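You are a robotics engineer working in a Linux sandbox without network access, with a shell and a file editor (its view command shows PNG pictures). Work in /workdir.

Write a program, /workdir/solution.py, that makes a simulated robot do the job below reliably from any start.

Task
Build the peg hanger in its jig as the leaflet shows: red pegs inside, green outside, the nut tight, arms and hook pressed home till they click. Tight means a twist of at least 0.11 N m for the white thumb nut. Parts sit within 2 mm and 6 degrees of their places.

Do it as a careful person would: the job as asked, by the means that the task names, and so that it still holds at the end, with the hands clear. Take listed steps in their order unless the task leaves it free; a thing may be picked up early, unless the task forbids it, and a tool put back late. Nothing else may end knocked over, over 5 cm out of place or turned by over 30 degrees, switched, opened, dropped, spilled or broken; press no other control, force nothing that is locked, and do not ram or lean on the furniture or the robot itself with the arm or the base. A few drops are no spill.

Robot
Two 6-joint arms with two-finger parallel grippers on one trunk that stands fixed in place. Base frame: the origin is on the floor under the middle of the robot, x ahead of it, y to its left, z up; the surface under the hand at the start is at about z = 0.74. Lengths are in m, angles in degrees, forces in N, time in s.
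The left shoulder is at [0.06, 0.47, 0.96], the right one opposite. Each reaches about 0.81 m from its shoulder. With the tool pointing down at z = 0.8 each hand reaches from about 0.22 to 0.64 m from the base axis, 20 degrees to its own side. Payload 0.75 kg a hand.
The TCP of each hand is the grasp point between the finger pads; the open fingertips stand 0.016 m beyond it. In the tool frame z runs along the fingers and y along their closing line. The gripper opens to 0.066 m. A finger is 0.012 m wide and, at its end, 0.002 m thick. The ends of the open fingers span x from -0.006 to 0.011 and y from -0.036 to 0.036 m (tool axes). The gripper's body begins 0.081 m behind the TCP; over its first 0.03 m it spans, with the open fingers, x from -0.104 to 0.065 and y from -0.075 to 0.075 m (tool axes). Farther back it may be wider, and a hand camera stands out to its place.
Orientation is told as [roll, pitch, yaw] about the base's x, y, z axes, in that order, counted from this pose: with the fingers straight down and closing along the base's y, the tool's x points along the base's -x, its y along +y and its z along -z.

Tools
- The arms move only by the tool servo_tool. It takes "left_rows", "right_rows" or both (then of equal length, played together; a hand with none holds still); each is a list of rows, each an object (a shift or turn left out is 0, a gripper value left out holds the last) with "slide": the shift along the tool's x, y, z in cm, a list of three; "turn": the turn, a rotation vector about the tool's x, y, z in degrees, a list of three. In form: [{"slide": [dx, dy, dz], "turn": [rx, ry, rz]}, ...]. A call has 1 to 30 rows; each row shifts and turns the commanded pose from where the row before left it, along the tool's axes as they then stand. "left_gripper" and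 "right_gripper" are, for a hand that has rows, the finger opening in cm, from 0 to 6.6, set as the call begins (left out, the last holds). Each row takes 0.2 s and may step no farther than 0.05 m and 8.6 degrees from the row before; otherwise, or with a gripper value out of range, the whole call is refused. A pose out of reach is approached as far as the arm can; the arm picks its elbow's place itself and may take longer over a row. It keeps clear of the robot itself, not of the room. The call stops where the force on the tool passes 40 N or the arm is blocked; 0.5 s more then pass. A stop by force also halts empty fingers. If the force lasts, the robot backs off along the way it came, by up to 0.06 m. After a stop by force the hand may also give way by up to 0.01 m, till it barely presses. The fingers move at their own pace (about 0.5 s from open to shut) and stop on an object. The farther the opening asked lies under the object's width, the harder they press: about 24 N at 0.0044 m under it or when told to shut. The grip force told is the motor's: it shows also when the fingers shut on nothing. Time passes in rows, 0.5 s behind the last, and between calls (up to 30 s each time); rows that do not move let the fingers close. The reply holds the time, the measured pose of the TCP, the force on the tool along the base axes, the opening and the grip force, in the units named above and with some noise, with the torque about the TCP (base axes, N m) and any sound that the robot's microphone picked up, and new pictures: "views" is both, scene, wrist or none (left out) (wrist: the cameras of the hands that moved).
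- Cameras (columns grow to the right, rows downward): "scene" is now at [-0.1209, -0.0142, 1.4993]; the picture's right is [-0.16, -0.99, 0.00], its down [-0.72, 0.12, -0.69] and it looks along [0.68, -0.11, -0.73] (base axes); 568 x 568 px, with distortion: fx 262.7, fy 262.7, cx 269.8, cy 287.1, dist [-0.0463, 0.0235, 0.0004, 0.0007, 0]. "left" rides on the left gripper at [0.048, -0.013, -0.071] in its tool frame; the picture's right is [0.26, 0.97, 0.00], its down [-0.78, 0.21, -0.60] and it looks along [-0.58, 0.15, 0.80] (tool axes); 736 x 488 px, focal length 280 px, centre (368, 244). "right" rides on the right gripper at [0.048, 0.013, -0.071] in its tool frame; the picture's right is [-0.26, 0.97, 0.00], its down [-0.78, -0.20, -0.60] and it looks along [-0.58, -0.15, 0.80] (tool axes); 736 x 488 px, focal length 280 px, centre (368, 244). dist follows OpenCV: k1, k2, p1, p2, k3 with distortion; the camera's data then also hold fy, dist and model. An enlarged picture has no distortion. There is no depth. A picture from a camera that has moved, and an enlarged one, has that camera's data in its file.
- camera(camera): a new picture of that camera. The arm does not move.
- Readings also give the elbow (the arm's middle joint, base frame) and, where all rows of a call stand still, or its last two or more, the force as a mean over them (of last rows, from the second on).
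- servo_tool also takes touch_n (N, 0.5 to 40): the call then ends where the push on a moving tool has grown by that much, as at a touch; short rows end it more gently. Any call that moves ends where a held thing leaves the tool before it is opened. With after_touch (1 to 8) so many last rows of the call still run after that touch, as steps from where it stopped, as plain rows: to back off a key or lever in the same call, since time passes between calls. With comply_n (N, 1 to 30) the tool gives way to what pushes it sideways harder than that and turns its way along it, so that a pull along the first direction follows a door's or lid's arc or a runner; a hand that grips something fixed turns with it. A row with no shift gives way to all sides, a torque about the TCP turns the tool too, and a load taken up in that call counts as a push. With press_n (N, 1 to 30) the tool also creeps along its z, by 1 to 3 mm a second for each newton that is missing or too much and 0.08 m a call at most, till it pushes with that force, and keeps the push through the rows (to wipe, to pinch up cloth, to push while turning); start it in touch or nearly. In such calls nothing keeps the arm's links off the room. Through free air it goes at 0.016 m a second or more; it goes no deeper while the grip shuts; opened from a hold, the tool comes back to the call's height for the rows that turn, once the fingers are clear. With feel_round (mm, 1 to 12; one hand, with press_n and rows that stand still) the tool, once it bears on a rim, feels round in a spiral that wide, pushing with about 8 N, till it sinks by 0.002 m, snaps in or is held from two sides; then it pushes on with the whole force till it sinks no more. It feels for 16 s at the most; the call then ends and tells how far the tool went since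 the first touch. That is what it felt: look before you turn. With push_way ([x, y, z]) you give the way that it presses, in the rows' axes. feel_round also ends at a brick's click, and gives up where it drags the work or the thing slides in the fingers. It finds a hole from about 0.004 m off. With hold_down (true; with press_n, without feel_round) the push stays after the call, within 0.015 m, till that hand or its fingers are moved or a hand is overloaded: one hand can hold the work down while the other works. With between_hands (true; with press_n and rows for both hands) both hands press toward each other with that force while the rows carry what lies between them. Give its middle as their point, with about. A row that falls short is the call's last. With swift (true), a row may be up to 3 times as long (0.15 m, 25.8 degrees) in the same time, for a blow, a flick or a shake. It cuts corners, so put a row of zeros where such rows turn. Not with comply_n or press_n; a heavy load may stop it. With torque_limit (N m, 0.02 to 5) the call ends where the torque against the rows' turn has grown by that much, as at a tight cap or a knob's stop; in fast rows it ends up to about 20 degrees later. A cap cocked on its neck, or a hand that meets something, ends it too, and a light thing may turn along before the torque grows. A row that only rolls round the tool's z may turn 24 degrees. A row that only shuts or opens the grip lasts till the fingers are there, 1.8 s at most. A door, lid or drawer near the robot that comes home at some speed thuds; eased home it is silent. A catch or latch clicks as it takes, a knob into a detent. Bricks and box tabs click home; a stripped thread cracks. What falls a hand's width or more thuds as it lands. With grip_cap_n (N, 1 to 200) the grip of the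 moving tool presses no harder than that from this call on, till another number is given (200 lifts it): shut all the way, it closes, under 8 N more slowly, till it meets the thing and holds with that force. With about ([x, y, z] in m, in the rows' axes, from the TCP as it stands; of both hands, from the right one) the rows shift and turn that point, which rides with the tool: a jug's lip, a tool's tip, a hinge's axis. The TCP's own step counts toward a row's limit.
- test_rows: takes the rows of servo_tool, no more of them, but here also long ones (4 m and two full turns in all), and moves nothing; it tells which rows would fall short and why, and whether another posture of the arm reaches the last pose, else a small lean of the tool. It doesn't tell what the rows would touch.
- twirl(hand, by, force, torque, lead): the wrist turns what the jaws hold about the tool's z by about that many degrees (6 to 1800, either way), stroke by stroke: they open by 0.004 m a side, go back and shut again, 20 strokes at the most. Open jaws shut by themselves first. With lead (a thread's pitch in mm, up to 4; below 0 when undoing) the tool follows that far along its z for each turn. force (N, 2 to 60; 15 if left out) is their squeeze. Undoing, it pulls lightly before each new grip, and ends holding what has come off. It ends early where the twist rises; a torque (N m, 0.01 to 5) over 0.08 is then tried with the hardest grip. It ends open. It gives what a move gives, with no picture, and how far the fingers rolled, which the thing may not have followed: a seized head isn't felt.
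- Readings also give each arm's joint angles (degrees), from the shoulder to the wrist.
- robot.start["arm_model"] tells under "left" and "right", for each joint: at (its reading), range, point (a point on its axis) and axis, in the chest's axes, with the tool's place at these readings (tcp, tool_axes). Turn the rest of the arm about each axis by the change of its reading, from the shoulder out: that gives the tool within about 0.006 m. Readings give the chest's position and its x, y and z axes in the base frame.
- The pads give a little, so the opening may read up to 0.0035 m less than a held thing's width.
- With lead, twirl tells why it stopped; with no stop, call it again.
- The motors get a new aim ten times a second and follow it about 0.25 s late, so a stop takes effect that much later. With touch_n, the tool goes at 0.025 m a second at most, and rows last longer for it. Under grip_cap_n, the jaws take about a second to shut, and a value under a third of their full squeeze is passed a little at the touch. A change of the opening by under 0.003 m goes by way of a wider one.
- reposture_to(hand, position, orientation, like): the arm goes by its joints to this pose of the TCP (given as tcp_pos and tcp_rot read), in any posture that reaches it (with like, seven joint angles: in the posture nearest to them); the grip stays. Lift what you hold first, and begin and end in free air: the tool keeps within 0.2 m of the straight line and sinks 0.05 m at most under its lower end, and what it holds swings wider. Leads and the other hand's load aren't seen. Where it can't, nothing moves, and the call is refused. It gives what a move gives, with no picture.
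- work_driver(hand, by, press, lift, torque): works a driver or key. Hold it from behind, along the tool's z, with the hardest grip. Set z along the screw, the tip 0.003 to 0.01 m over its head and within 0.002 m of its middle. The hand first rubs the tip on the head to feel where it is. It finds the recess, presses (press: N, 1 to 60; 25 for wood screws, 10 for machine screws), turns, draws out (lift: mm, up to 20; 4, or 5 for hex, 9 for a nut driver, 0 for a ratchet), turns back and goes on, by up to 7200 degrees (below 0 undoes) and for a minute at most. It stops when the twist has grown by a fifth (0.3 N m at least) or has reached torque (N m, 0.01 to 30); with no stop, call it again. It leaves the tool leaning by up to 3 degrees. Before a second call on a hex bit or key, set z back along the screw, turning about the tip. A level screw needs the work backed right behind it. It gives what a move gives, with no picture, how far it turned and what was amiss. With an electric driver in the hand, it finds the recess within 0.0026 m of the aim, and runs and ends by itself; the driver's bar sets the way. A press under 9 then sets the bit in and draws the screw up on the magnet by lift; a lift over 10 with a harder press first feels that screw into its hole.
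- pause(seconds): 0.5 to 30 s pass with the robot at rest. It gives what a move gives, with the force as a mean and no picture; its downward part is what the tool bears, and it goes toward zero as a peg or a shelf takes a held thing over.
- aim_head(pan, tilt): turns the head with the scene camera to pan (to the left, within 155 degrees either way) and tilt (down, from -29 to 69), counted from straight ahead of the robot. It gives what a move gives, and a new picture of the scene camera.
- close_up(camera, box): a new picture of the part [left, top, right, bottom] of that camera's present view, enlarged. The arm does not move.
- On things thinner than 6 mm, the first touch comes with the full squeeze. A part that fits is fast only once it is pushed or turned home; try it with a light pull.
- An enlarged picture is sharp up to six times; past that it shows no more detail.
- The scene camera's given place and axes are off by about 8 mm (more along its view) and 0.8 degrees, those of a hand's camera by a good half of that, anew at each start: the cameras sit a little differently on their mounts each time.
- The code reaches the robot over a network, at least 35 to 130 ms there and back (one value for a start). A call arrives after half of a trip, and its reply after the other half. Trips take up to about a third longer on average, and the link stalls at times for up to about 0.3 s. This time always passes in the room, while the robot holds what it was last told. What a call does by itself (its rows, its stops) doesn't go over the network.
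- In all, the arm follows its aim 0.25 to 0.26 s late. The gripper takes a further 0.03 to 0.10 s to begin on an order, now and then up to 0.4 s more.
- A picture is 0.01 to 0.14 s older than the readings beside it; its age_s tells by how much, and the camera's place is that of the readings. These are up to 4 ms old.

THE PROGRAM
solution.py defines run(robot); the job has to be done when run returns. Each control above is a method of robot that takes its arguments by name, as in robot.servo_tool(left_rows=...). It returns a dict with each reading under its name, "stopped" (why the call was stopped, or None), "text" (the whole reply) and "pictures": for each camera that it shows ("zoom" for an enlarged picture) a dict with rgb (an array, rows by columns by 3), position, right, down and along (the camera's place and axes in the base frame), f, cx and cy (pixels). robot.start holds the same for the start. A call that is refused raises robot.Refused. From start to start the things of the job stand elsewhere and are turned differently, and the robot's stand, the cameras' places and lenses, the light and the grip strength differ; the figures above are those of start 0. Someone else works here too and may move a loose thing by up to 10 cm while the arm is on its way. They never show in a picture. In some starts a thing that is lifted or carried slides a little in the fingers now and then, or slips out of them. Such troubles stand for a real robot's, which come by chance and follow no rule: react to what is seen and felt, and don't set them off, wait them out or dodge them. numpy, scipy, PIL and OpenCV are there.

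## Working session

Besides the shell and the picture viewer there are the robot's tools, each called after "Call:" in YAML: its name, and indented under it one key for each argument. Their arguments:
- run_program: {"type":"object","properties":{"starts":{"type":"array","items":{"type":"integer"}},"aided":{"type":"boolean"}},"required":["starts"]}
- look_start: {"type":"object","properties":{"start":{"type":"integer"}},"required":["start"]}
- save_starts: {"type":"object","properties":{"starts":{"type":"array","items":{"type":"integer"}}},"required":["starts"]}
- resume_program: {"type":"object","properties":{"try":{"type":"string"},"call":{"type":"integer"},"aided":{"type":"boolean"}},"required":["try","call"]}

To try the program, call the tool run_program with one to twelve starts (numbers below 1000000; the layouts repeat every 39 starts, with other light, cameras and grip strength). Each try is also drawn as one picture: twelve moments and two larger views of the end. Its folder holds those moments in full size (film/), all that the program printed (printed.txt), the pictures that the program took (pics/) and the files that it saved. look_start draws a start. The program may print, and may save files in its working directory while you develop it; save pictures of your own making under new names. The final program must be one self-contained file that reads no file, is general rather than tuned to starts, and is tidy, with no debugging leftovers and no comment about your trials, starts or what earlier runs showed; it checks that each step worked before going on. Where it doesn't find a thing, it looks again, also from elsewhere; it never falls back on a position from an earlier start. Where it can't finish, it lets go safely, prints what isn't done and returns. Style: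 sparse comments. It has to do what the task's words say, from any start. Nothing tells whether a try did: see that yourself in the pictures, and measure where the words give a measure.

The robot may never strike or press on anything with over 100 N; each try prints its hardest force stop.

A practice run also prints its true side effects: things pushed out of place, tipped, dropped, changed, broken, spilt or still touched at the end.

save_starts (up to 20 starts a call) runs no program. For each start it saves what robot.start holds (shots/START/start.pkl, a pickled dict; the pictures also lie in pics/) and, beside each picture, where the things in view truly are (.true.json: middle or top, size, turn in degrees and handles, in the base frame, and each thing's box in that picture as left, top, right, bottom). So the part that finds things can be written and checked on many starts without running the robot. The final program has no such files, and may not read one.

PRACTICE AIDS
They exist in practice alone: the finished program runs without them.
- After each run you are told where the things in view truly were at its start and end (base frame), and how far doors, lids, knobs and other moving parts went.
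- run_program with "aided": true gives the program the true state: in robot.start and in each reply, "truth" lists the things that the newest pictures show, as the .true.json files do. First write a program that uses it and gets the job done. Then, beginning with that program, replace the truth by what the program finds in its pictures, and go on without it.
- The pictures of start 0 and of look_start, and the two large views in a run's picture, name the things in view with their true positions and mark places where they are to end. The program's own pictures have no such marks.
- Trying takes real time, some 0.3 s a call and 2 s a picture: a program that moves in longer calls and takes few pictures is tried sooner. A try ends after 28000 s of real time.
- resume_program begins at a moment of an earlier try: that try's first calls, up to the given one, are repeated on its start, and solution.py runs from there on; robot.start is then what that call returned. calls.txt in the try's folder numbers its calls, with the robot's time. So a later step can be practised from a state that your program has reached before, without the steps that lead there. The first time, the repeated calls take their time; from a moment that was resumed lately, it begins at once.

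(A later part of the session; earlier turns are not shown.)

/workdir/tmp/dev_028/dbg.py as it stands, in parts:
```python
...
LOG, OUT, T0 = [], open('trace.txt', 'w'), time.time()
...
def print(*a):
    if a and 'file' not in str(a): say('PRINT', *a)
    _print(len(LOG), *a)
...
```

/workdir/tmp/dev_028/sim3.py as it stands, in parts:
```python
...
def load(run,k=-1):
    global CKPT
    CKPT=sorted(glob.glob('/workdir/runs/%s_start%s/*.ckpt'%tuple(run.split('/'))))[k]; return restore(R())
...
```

View /workdir/tmp/b.png

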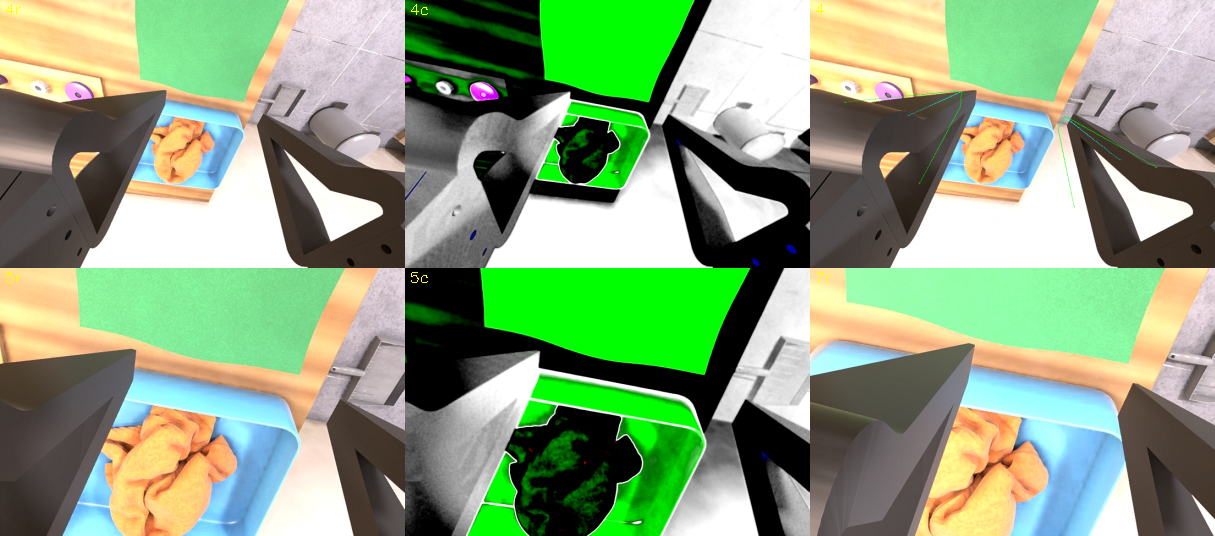

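View /workdir/tmp/a.png

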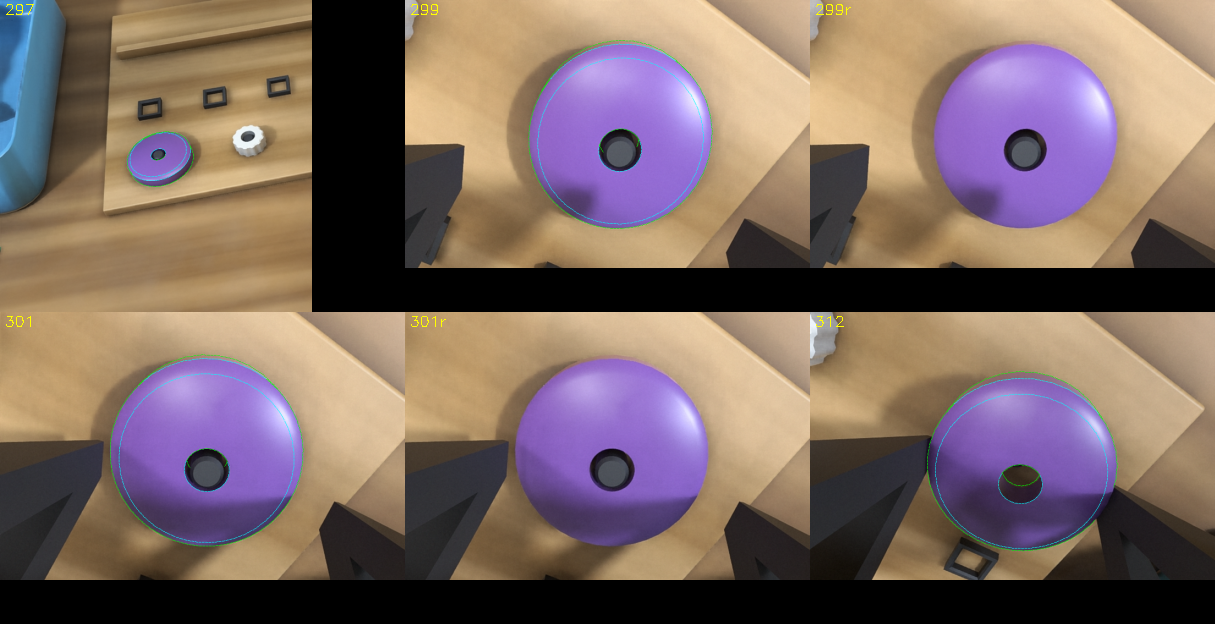

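```bash
cd /workdir; t=runs/028_start118/trace.txt; awk '$1>=311 && $1<=330' $t | cut -c1-170 | grep -v '!!'; grep -E 'est (table|board|hub)|offsets' $t | cut -c1-200; python3 - <<'E'
import pickle,glob,numpy as np
np.set_printoptions(precision=0,suppress=True,linewidth=200)
W=[]
for d in sorted(glob.glob('/workdir/runs/02[0268]_start*')):
    try: LOG,SC,start=pickle.load(open(d+'/log.pkl','rb'))
    except Exception: continue
    w=[]
    for k,v in SC.items():
        t=tuple(int(x) for x in v[2])
        if t not in w: w.append(t)
    W.append((d[-11:],w))
for d,w in sorted(W,key=lambda x:-max(t[0] for t in x[1]))[:12]: print(d,w)
print('dark'); 
for d,w in sorted(W,key=lambda x:min(t[0] for t in x[1]))[:8]: print(d,w)
print([w for d,w in W if d.endswith('118')])
E
```

```text
 311 left move  at [494.5 234.5 790.3] err [-2.2  1.2 -4.2] mm [ 0.3  0.7 -0.1] deg w 57.1 F [ 0.   0.2 -3. ] Tz 0.04 
 312    see left cover disc 0.88 [2.7 1.9 1.7] mm [-0.5  2.3  1. ] deg TRIED [0.49, 0.88]
 312 >> LAY left 
 313 left move  at [362.2  25.6 785.4] err [ 1.9 -0.9  0.4] mm [ 0.1 -0.5 -0.3] deg w 57.1 F [-0.2  0.3  1.4] Tz -0.01 
 314    see left cover disc 0.93 [ 0.1 -0.   0.1] mm [-0.2  0.3 -0.3] deg 
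 315 left move  at [361.   25.4 766.9] err [ 0.7 -1.1  1.7] mm [-0.3 -0.7 -0.3] deg w 57.1 F [-0.8 -0.4  0.7] Tz -0.05 
 316 left trim  at [359.1  27.  764. ]  w 57.1 F [ 0.6 -1.9  1.7] Tz 0.04 asked [-1.   1.2 -2.7]
 316 left settle True at [359.1  27.  764. ] err [-1.1  0.5 -0.2] mm [-0.  -0.2 -0.1] deg w 57.1 F [ 0.6 -1.9  1.7] Tz 0.04 
 317 left push  at [358.2  28.2 759.3] err [-2.1  1.7 -0.9] mm [ 0.3  0.1 -0.1] deg w 57.1 F [-3.4  4.2  5.2] Tz -0.01 
 318 left grip  at [357.6  29.1 759.5]  w 66.1 F [-1.6  2.6 -0.1] Tz 0.04 
 319 left move  at [356.8  30.1 807.6] err [-0.7  1.1 -2. ] mm [0.5 0.2 0.1] deg w 66.1 F [ 0.  -0.6 -2.5] Tz 0.07 
 320 left move  at [ 338.5  497.9 1010.3] err [-1.6 -0.4  0.4] mm [-0.  -0.4 -0.1] deg w 66.1 F [4.  0.  1.2] Tz -0.06 
 320 >> FIND hook
 321    see scene hook 0.98 [ 0. -0. -0.] mm [ 0. -0. -0.] deg 
 321 >> FIND cover disc
 322    see scene cover disc 0.97 [ 0.1 -0.5  0.1] mm [0.5 0.1 0.3] deg 
 322 PLAN cover disc Carry 1.1 right at [358.3  31.6 736.8] w 56 pick lean 12 yaw 180 goal [ 551.6 -152.9  836.4] yaw 15 lean 11
 322 >> PICK cover disc 
 324 right move  at [343.7  35.5 806.2] err [-8.8  3.8  1.8] mm [0.2 0.4 0.8] deg w 65.5 F [-3.5 -6.7  0.9] Tz 0.07 
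 324 >> SEIZE cover disc right   
 325    see right cover disc 0.93 [ 0.6  1.  -0.7] mm [-0.2  0.3 -0.4] deg 
 326 right move  at [351.9  31.6 775.8] err [-0.5  0.1  1.2] mm [ 0.2  0.3 -0.1] deg w 65.5 F [-1.9 -3.5  2.6] Tz -0.03 
 327    see right cover disc 0.92 [0.6 0.1 0.1] mm [-0.2  0.1 -0. ] deg 
 328 right move  at [352.   32.6 754.7] err [-0.4  1.1  0. ] mm [0.3 0.2 0.2] deg w 65.5 F [-0.8 -3.2  1.6] Tz -0.06 
 328 right settle True at [352.   32.6 754.7] err [-0.4  1.2  0. ] mm [0.3 0.2 0.2] deg w 65.5 F [-0.8 -3.2  1.6] Tz -0.06 
 329 right grip  at [352.3  32.6 754.3]  w 57.1 F [-1.8 -3.2  2.9] Tz -0.00 
 330 right move  at [350.4  29.2 772.4] err [-1.9 -3.4 -6.9] mm [-1.1  0.6 -0.1] deg w 57.1 F [ 0.7  1.5 -3.2] Tz 0.05 
 887   est table [350.    0.  766.6] yaw 0.0 tilt 0.0
 887   est board [574.1 153.2 751. ] yaw 1.9 tilt 0.0
 887   est hub [ 549.2 -151.2  847.7] yaw 0.8 tilt 0.1
 887    left offsets [-0.5 -1.1  0.9  0.1  0.7 -1.4] mount [-6.8  2.6  8. ] mm [0.1 0.1 0.6] deg
 887    right offsets [-0.5 -0.1  0.2  0.9  1.6  2.9] mount [-2.2 -3.4 -2.7] mm [-0.3  0.1  0.2] deg
020_start10 [(225, 163, 113), (184, 138, 93), (167, 127, 88)]
022_start42 [(219, 167, 118), (196, 149, 99), (169, 132, 93)]
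020_start40 [(216, 164, 114), (154, 114, 73), (164, 124, 79)]
28_start119 [(213, 162, 113), (181, 139, 92), (190, 148, 100)]
026_start81 [(205, 158, 114), (182, 141, 97), (161, 124, 87)]
026_start79 [(204, 151, 109), (183, 141, 96), (170, 127, 86)]
026_start85 [(191, 145, 96), (204, 144, 89), (144, 112, 74)]
022_start52 [(172, 125, 87), (203, 141, 92), (144, 106, 71)]
026_start86 [(177, 133, 93), (200, 145, 96), (154, 114, 78)]
28_start117 [(200, 151, 102), (179, 132, 87), (153, 114, 78)]
022_start57 [(198, 146, 98), (151, 117, 80), (151, 116, 78)]
022_start58 [(192, 143, 101), (179, 139, 95), (147, 113, 77)]
dark
28_start120 [(69, 55, 44)]
026_start83 [(174, 134, 92), (187, 136, 89), (126, 101, 72)]
020_start17 [(184, 133, 95), (148, 112, 77), (127, 93, 63)]
022_start39 [(177, 135, 91), (165, 128, 85), (131, 98, 65)]
022_start47 [(155, 115, 82), (168, 125, 87), (132, 97, 66)]
022_start53 [(154, 112, 76), (169, 122, 80), (133, 99, 66)]
028_start94 [(174, 129, 91), (177, 135, 92), (134, 102, 71)]
026_start80 [(180, 131, 89), (168, 121, 80), (135, 100, 66)]
[[(144, 111, 80), (176, 132, 90), (136, 107, 76)]]
```

```bash
cd /workdir; python3 - <<'E'
import pickle,numpy as np
LOG,SC,start=pickle.load(open('/workdir/runs/028_start118/log.pkl','rb'))
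for n in range(300,312):
    r=LOG[n-1]['reply']
    if 'left_ft_force' in r: print(n,r['left_tcp_pos'],r['left_tcp_rot'],r['left_ft_force'],r['left_ft_torque'])
E
for t in runs/02[0268]_start*/trace.txt; do awk -v f=$t '/>> SEIZE/{s=1;nm=$4" "$5" "$6} /grip/{s=0} s&&/ F \[/{x=$0; sub(/.* F \[ */,"",x); sub(/\].*/,"",x); split(x,a," "); if(a[3]>9) print f,$1,nm,a[3]}' $t; done | awk '{k=$1" "$3" "$4" "$5; if(k!=l && l) print p; l=k; p=$0} END{print p}' | cut -c6-; grep -h 'offsets' runs/02[0268]_start*/trace.txt | sed 's/.*mount//' | tr -d '[]' | awk '{printf "%s %s %s | ", $1,$2,$3} END{print ""}' | cut -c1-1500
```

```text
300 [0.5001, 0.2368, 0.781] [-0.3, 0.2, 16.3] [0.6, -0.8, 1.6] [0.0, 0.09, 0.01]
302 [0.5009, 0.2357, 0.7645] [-0.7, 0.0, 16.3] [-0.6, -0.6, 13.4] [0.56, 0.34, 0.17]
303 [0.5009, 0.2358, 0.7647] [-1.0, -0.3, 16.4] [-1.0, 0.9, 17.1] [0.65, 0.5, 0.1]
304 [0.5008, 0.2358, 0.7649] [-1.4, -0.8, 16.4] [-2.4, 1.4, 21.9] [0.81, 0.58, 0.05]
305 [0.5009, 0.2362, 0.7651] [-2.0, -1.1, 16.4] [-1.4, 1.6, 27.0] [1.02, 0.68, 0.23]
306 [0.501, 0.2363, 0.7652] [-2.3, -1.3, 16.4] [-1.8, 2.4, 32.1] [1.2, 0.9, 0.15]
307 [0.501, 0.2361, 0.7662] [-2.8, -1.6, 16.4] [-0.4, 0.4, 5.4] [0.23, 0.06, 0.04]
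308 [0.5011, 0.2361, 0.7662] [-3.0, -1.9, 16.4] [0.3, 0.5, 11.5] [0.44, 0.41, 0.06]
309 [0.5011, 0.2362, 0.7663] [-3.3, -2.3, 16.5] [-2.4, 1.7, 16.9] [0.68, 0.55, 0.13]
310 [0.5017, 0.2351, 0.7665] [-3.8, -2.5, 16.4] [-4.6, 2.8, 13.2] [0.4, 0.14, -0.02]
311 [0.4997, 0.236, 0.7875] [-3.3, -1.9, 16.3] [0.0, 0.2, -3.0] [-0.05, -0.06, -0.04]
028_start118/trace.txt 59 hook left  10.4
028_start118/trace.txt 309 cover disc left 16.9
028_start118/trace.txt 373 thumb nut left 20.1
-0. -7.1 0.8 | 0.4 8.4 -6.6 | 0.6 -0.7 -6.8 | -4.6 -0.4 -0.4 | -1.9 2.2 -2.6 | 7.1 2. 1.4 | 2.1 -0.6 0.3 | -4.1 0. 3.2 | -1.8 1.6 5. | -6.4 1. 5.9 | 0.6 3.6 5.2 | 1.2 1.3 -5.8 | -3. -2.4 0.2 | 3.2 1.9 -2. | -4.5 2.1 6.1 | -0.9 1.4 0.6 | 4.8 0.2 -3.6 | -6.4 -4.4 0.5 | 4.8 1.1 -6. | 1.7 -0.4 -3.5 | -4.3 -3.3 8.8 | -8.8 -1.6 9.8 | 2.6 0.4 3.1 | 5.3 0.3 -6. | 2. -0.7 0.5 | -4.3 0.1 3.6 | -1.5 0.5 -4.8 | 5.1 0.8 -2.1 | -6. -0.1 8.4 | -8.7 5.3 9.4 | -1.1 2.3 0.3 | -3.8 1.8 -4.5 | -4.4 1.9 5.8 | -2.4 -1.2 -2.6 | -2.8 -5.2 0.2 | -6.5 -6.3 -1.7 | 6.3 -1.8 -1.2 | 3.7 9. -4.5 | -1. 0.1 1.7 | -1.3 5.4 3.5 | 5. 0. -4.3 | 4.4 -2.6 -6.3 | 0.2 -2.7 -4.3 | -1.6 -0.1 -3.5 | 4.3 -0.5 -12.9 | -4.1 3.3 7.1 | -1.4 3.6 5.1 | -0.8 1.6 2.7 | 2. -4.1 -1.2 | -5. -0.9 3. | 1. 5.2 1. | 0.1 0.4 4.4 | -4.9 1.3 1.1 | -1.2 1.6 -0. | -8. 3.6 5.2 | 2.8 4.1 -4.9 | -5. -1. -3.6 | 8.2 -0.5 -5.8 | -6.1 0.5 7.4 | -5.9 -0.1 1.1 | -0.3 -1.7 -0.6 | 0.1 -6.1 -1.4 | 3.3 0.3 -4. | -1.6 2.8 1.8 | -5.9 6.2 2.9 | -6.1 0.4 -1.9 | -2.7 1.7 12.9 | -4.3 2.7 4.5 | 3.3 3.5 -6.6 | -7.4 -0.8 5.3 | -1. 4.3 4.9 | 5.3 -0.5 -7.4 | 3.9 -2.9 1.1 | 6.2 0.6 -14. | -6.8 2.6 8. | -2.2 -3.4 -2.7 | -5.2 1.1 8.9 | -4.8 -1.6 9.3 | 0. 0. 0. | 0. 0. 0. | 3.8 2.4 -2. | -0.3 -5.9 4.5 | 5.6 -2.2 0.3 | -8.9 -0.6 5. | 3.4 -2.8 1.2 | -1. 0.2 -4.6 | 2.9 -1.7 -7.3 | -4.7 -1. 3.5 | -4.5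 1.9 5.3 | 1.2 -0.8 -0.7 | -4. -3.6 6.1 | 3.3 1.1 -10.1 | -0.7 4. 4.6 | 0.6 1.6 -2.5 | 8.9 -4. -5. | -3.6 4.2 1.3 | 
```

```bash
cd /workdir; t=runs/028_start118/trace.txt; grep 'see.*fingers' $t | cut -c1-120; grep -E 'see left' $t | awk '$1<130' | grep -v fingers | cut -c1-120 | head -24; python3 dev/view.py 028/118 2 0.8 4 5 7 9;  for t in runs/028_start*/trace.txt; do awk '/>> SEIZE cover/{s=1} s&&/grip/{print $2, $0; s=0}' $t | sed 's/.* w \([0-9.]*\).*/\1/' | tr '\n' ' '; done
```

```text
   4    see left fingers 0.88 [ -0.6  -0.5 -12.3] mm [ 0.   0.6 -0.4] deg 
   5    see left fingers 0.7 [ 0.  -0.1  0.1] mm [-0.   0.1 -0. ] deg 
   7    see left fingers 0.31 [0. 0. 0.] mm [0. 0. 0.] deg 
   9    see left fingers 0.27 [0. 0. 0.] mm [0. 0. 0.] deg 
  14    see right fingers 0.99 [ 2.5 -3.8  0.5] mm [ 0.2  0.  -0.2] deg 
  15    see right fingers 1.0 [-0.   0.  -0.1] mm [ 0.  0. -0.] deg 
  17    see right fingers 1.0 [ 0. -0.  0.] mm [-0. -0. -0.] deg 
  19    see right fingers 0.99 [ 0.  -0.   0.1] mm [-0. -0. -0.] deg 
  39    see left board 0.96 [-18.5   0.4   7.1] mm [-0.6 -1.7  1.4] deg 
  39    see left cover disc 0.95 [0.1 0.2 0.5] mm [-0.6  0.3  0.1] deg 
  39    see left arm 0.95 [-0.1 -0.4  0.2] mm [ 0.2  0.  -0.1] deg 
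  39    see left arm 0.83 [-0.  -0.   0.1] mm [ 0.  -0.3 -0. ] deg 
  39    see left arm 0.91 [ 0.1 -0.2  0.3] mm [-0.1 -0.2  0. ] deg 
  39    see left arm 0.9 [-0.1 -0.2  0.1] mm [-0.2 -0.2 -0. ] deg 
  39    see left thumb nut 0.94 [0.1 0.1 0.3] mm [-0.2 -0.4  0.3] deg 
  39    see left hook None [0. 0. 0.] mm [0. 0. 0.] deg 
  49    see left hook 0.97 [-0.3  5.4  2.4] mm [-0.2  0.2  0.1] deg 
  51    see left hook 0.92 [ 0.2 -0.2  1.4] mm [ 0.2 -0.1  0.1] deg 
  62    see left hook 1.0 [2.4 3.3 1.9] mm [-0.4 -1.   0.8] deg TRIED [0.49, 1.0]
  64    see left hook 0.91 [ 0.  -0.   0.1] mm [ 0.1 -0.  -0.1] deg 
  75    see left arm 0.91 [ 5.9  0.6 -1.2] mm [ 0.4 -0.  -0.1] deg 
  77    see left arm 0.93 [0.7 0.2 0.2] mm [ 0.2  0.1 -0. ] deg 
  81    see left arm 0.89 [3.1 0.7 1.1] mm [ 1. -5. -4.] deg TRIED [0.66, 0.89]
  83    see left arm 0.83 [0.1 0.  0.1] mm [-0.  -0.1  0.1] deg 
 104    see left hub 1.0 [-1.2  0.4  1.6] mm [ 0.1 -0.3  0.1] deg 
 104    see left arm 0.84 [-0.   0.2  0.1] mm [-0.1 -0.2 -0.3] deg 
 107    see left hub 0.98 [-0.  -0.   0.4] mm [-0. -0.  0.] deg 
 107    see left arm 0.84 [-0.1  0.1  0.3] mm [-0.5 -0.5 -0.4] deg 
 112    see left hub 0.98 [ 0.1 -0.2  0.2] mm [ 0.  0. -0.] deg 
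 112    see left arm 0.79 [-0.1 -0.3  0.5] mm [-1.1 -0.6 -0. ] deg TRIED [0.79, 0.81, 0.85]
 119    see left hub 0.97 [-0.1 -0.1  0. ] mm [ 0.  -0.1  0.1] deg 
 119    see left arm 0.82 [ 0.1 -0.3  0.1] mm [-0.4  0.  -0.3] deg 
56.7 55.2 57.1 57.1 52.8 53.4 56.5 57.1 56.0 55.4 52.9 55.7 56.8 56.9 56.7 55.3 52.8 57.1 56.7 52.8 52.8 55.9 
```

View /workdir/tmp/a.png

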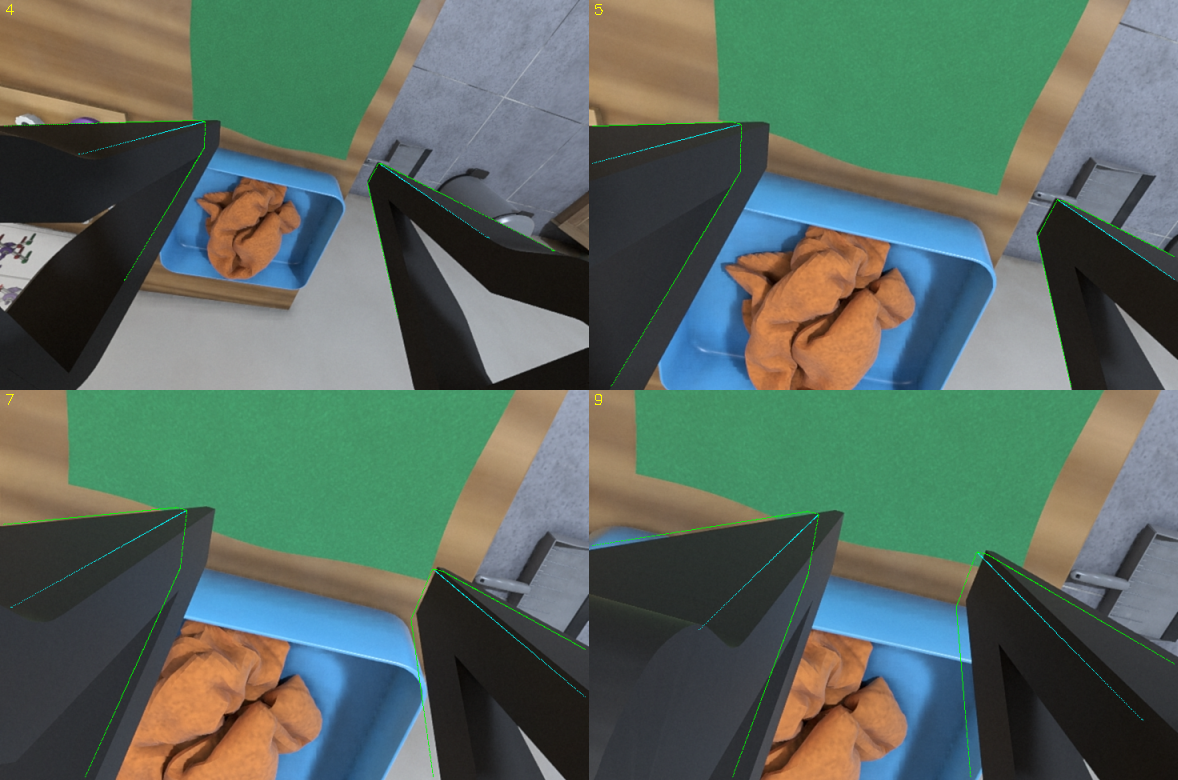

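Call:
save_starts:
  starts: [156,157,158,159,160,161,162,163,164,165,166,167,168,169,170,171,172,173,174,175]

```text
shots/156: start.pkl, pics/000_scene.true.json, pics/000_right.true.json, pics/000_left.true.json
shots/157: start.pkl, pics/000_scene.true.json, pics/000_right.true.json, pics/000_left.true.json
shots/158: start.pkl, pics/000_scene.true.json, pics/000_right.true.json, pics/000_left.true.json
shots/159: start.pkl, pics/000_scene.true.json, pics/000_right.true.json, pics/000_left.true.json
shots/160: start.pkl, pics/000_scene.true.json, pics/000_right.true.json, pics/000_left.true.json
shots/161: start.pkl, pics/000_scene.true.json, pics/000_right.true.json, pics/000_left.true.json
shots/162: start.pkl, pics/000_scene.true.json, pics/000_right.true.json, pics/000_left.true.json
shots/163: start.pkl, pics/000_scene.true.json, pics/000_right.true.json, pics/000_left.true.json
shots/164: start.pkl, pics/000_scene.true.json, pics/000_right.true.json, pics/000_left.true.json
shots/165: start.pkl, pics/000_scene.true.json, pics/000_right.true.json, pics/000_left.true.json
shots/166: start.pkl, pics/000_scene.true.json, pics/000_right.true.json, pics/000_left.true.json
shots/167: start.pkl, pics/000_scene.true.json, pics/000_right.true.json, pics/000_left.true.json
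shots/168: start.pkl, pics/000_scene.true.json, pics/000_right.true.json, pics/000_left.true.json
shots/169: start.pkl, pics/000_scene.true.json, pics/000_right.true.json, pics/000_left.true.json
shots/170: start.pkl, pics/000_scene.true.json, pics/000_right.true.json, pics/000_left.true.json
shots/171: start.pkl, pics/000_scene.true.json, pics/000_right.true.json, pics/000_left.true.json
shots/172: start.pkl, pics/000_scene.true.json, pics/000_right.true.json, pics/000_left.true.json
shots/173: start.pkl, pics/000_scene.true.json, pics/000_right.true.json, pics/000_left.true.json
shots/174: start.pkl, pics/000_scene.true.json, pics/000_right.true.json, pics/000_left.true.json
shots/175: start.pkl, pics/000_scene.true.json, pics/000_right.true.json, pics/000_left.true.json
```

```bash
cd /workdir; for t in runs/0{17,20,22,26,28}_start*/trace.txt; do grep 'see.*fingers' $t | awk -v f=$t '{a=a" "$5; if($5<0.85) bad=1} END{if(bad) print f,a}'; done; cat dev/tools.py | head -50
```

```text
runs/017_start10/trace.txt  1.0 1.0 0.99 0.9 0.99 1.0 0.69 0.89
runs/017_start11/trace.txt  1.0 0.98 0.83 0.75 1.0 0.84 0.7 0.74
runs/017_start13/trace.txt  0.97 0.99 0.96 0.73 0.99 1.0 0.99 0.96
runs/017_start14/trace.txt  0.96 0.99 0.97 0.85 0.97 0.99 0.9 0.74
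runs/017_start15/trace.txt  1.0 1.0 1.0 0.95 1.0 1.0 0.83 0.73
runs/017_start2/trace.txt  0.97 0.98 0.79 0.64 1.0 1.0 1.0 0.96
runs/017_start3/trace.txt  1.0 1.0 0.7 0.58 0.99 1.0 1.0 0.98
runs/017_start6/trace.txt  1.0 1.0 1.0 0.73 0.99 1.0 0.94 0.83
runs/017_start8/trace.txt  1.0 1.0 0.99 0.81 1.0 1.0 0.9 1.0
runs/017_start9/trace.txt  1.0 0.99 1.0 0.83 1.0 0.99 1.0 0.77
runs/020_start10/trace.txt  1.0 1.0 0.99 0.91 0.99 0.99 0.7 0.88
runs/020_start16/trace.txt  0.98 0.99 0.8 0.73 1.0 1.0 1.0 0.86
runs/020_start17/trace.txt  0.98 0.98 0.92 0.91 0.99 0.99 0.7 0.75
runs/020_start18/trace.txt  0.99 1.0 0.94 0.74 1.0 0.99 0.99 0.81
runs/020_start19/trace.txt  0.98 0.99 0.98 0.78 1.0 1.0 1.0 1.0
runs/020_start40/trace.txt  0.98 0.99 1.0 0.91 1.0 1.0 0.94 0.73
runs/020_start41/trace.txt  0.97 0.99 0.99 0.73 0.99 1.0 0.99 0.96
runs/020_start43/trace.txt  0.97 0.98 0.99 0.99 0.99 0.99 0.99 0.84
runs/020_start46/trace.txt  0.99 1.0 0.99 1.0 1.0 1.0 0.99 0.83
runs/022_start18/trace.txt  1.0 1.0 0.95 0.74 1.0 1.0 0.99 0.83
runs/022_start39/trace.txt  0.97 0.97 0.98 0.84 1.0 1.0 0.99 0.94
runs/022_start42/trace.txt  0.99 1.0 1.0 0.76 1.0 1.0 0.94 0.9
runs/022_start45/trace.txt  0.99 1.0 1.0 0.83 0.99 0.99 0.66 0.69
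runs/022_start49/trace.txt  1.0 1.0 0.99 0.84 1.0 0.99 0.87 1.0
runs/022_start51/trace.txt  0.98 1.0 0.99 0.84 1.0 1.0 0.99 0.9
runs/022_start52/trace.txt  1.0 1.0 0.99 0.76 1.0 1.0 0.99 0.6
runs/022_start53/trace.txt  0.99 0.99 0.87 0.78 0.99 1.0 1.0 0.99
runs/022_start57/trace.txt  1.0 1.0 1.0 1.0 0.99 0.99 0.8 0.87
runs/026_start78/trace.txt  0.98 0.98 0.73 0.75 1.0 1.0 1.0 1.0
runs/026_start79/trace.txt  0.98 0.99 1.0 0.84 1.0 1.0 1.0 0.87
runs/026_start80/trace.txt  1.0 0.97 0.98 0.98 0.99 1.0 0.96 0.79
runs/026_start83/trace.txt  0.98 0.99 0.69 0.72 1.0 1.0 1.0 1.0
runs/026_start84/trace.txt  0.98 0.99 1.0 0.73 1.0 1.0 1.0 0.94
runs/026_start85/trace.txt  0.99 0.99 0.8 0.76 0.99 1.0 1.0 0.85
runs/026_start86/trace.txt  0.98 0.99 0.95 0.66 1.0 1.0 0.99 0.81
runs/026_start87/trace.txt  1.0 0.99 0.99 0.83 0.98 0.95 0.84 0.74
runs/026_start88/trace.txt  1.0 0.99 0.95 0.72 1.0 1.0 1.0 1.0
runs/028_start117/trace.txt  0.99 1.0 0.99 0.76 1.0 1.0 0.99 1.0
runs/028_start118/trace.txt  0.88 0.7 0.31 0.27 0.99 1.0 1.0 0.99
runs/028_start119/trace.txt  0.95 0.97 0.99 0.74 0.98 1.0 1.0 1.0
runs/028_start120/trace.txt  0.02 0.03 0.0 0.0 0.02 0.0 0.0 0.0
runs/028_start90/trace.txt  1.0 1.0 0.93 0.81 1.0 1.0 1.0 0.98
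runs/028_start91/trace.txt  1.0 0.99 0.99 0.74 0.99 0.99 0.9 0.79
runs/028_start92/trace.txt  1.0 1.0 0.98 0.74 0.98 1.0 1.0 0.76
runs/028_start93/trace.txt  1.0 1.0 0.99 0.97 0.99 0.81 0.84 0.72
runs/028_start94/trace.txt  0.99 0.97 0.96 0.73 0.99 1.0 0.99 0.99
runs/028_start95/trace.txt  0.98 0.99 0.96 0.82 1.0 1.0 0.99 0.79
runs/028_start96/trace.txt  1.0 1.0 1.0 0.86 1.0 1.0 0.89 0.76
runs/028_start97/trace.txt  0.99 1.0 0.71 0.74 0.99 1.0 0.98 0.89
import json, pickle, glob
from PIL import Image
def load_pic(path, wood=None):
    d=json.load(open(path.replace('.png','.json'))); d['rgb']=np.array(Image.open(path).convert('RGB'))
    p=Picture(d,wood); p.raw=d['rgb']; p.path=path; return p
def overlay(pic, scene, wanted=None, scale=1, spacing=3):
    E=Edges(pic,scene,range(len(scene)) if wanted is None else wanted,spacing/scale)
    im=cv2.resize(pic.raw,None,fx=scale,fy=scale,interpolation=cv2.INTER_CUBIC)
    for p,o in zip(E.pixels,E.outline):
        x,y=(p*scale).astype(int); im[y,x]=(0,255,0) if o else (0,255,255)
    return im
def save(ims, cols=2, name='a'):
    h=max(i.shape[0] for i in ims); w=max(i.shape[1] for i in ims)
    W=np.zeros((h*((len(ims)+cols-1)//cols),w*cols,3),np.uint8)
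    for k,i in enumerate(ims): W[k//cols*h:k//cols*h+i.shape[0],k%cols*w:k%cols*w+i.shape[1]]=i
    Image.fromarray(W).save('/workdir/tmp/%s.png'%name)
def classview(pic):
    pal=np.array([[0,0,0],[200,0,255],[255,255,255],[255,0,0],[0,255,0],[0,0,160],[0,0,0]],np.float32)
    return np.clip(pic.colours@pal,0,255).astype(np.uint8)
def shift_to_mask(pic, scene, colours, reach=0.2):
    s=4; L=paint(pic,scene,s); col=np.array([c for _,_,c in scene]+[0])[L]
    R=int(reach*pic.f/s); tot=0
    for c in colours:
        m=cv2.resize(pic.colours[...,c],L.shape[::-1],interpolation=cv2.INTER_AREA)-0.4
        m=m*(1-cv2.resize(pic.colours[...,BLACK],L.shape[::-1],interpolation=cv2.INTER_AREA))
        tot=tot+cv2.matchTemplate(np.pad(m,R),(col==c).astype(np.float32),cv2.TM_CCORR)
    y,x=np.unravel_index(tot.argmax(),tot.shape)
    return np.array([x-R,y-R])*s
np.set_printoptions(precision=2,suppress=True,linewidth=200)
```

```bash
cd /workdir; ls; ls dev; wc -l dev/p*.py
```

```text
dev
pics
runs
shots
solution.py
start0
tmp
an1.py
an10.py
an11.py
an12.py
an13.py
an14.py
an15.py
an2.py
an3.py
an4.py
an5.py
an6.py
an7.py
an8.py
an9.py
ba.py
cams.pkl
cams2.pkl
crop.py
cs.py
cs2.py
dbg.py
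e0.py
e1.py
e10.py
e11.py
e12.py
e13.py
e2.py
e3.py
e4.py
e5.py
e6.py
e7.py
e8.py
e9.py
ed.py
exp0.py
fcams.pkl
g_board.py
g_finger.py
g_hub.py
g_rack.py
kin.py
mk.py
mont.py
p1_geom.py
p2_vision.py
p3_things.py
p4_belief.py
p5_hand.py
p6_bench.py
p7_job.py
pegfit.py
plot.py
r2.sh
reg.py
reg2.py
shapefit.py
sim0.py
sim1.py
sim2.py
sim3.py
spot0.py
tools.py
v1.py
v2.py
view.py
  199 dev/p1_geom.py
  208 dev/p2_vision.py
   81 dev/p3_things.py
  237 dev/p4_belief.py
  158 dev/p5_hand.py
  400 dev/p6_bench.py
  584 dev/p7_job.py
   24 dev/pegfit.py
   11 dev/plot.py
 1902 total
```

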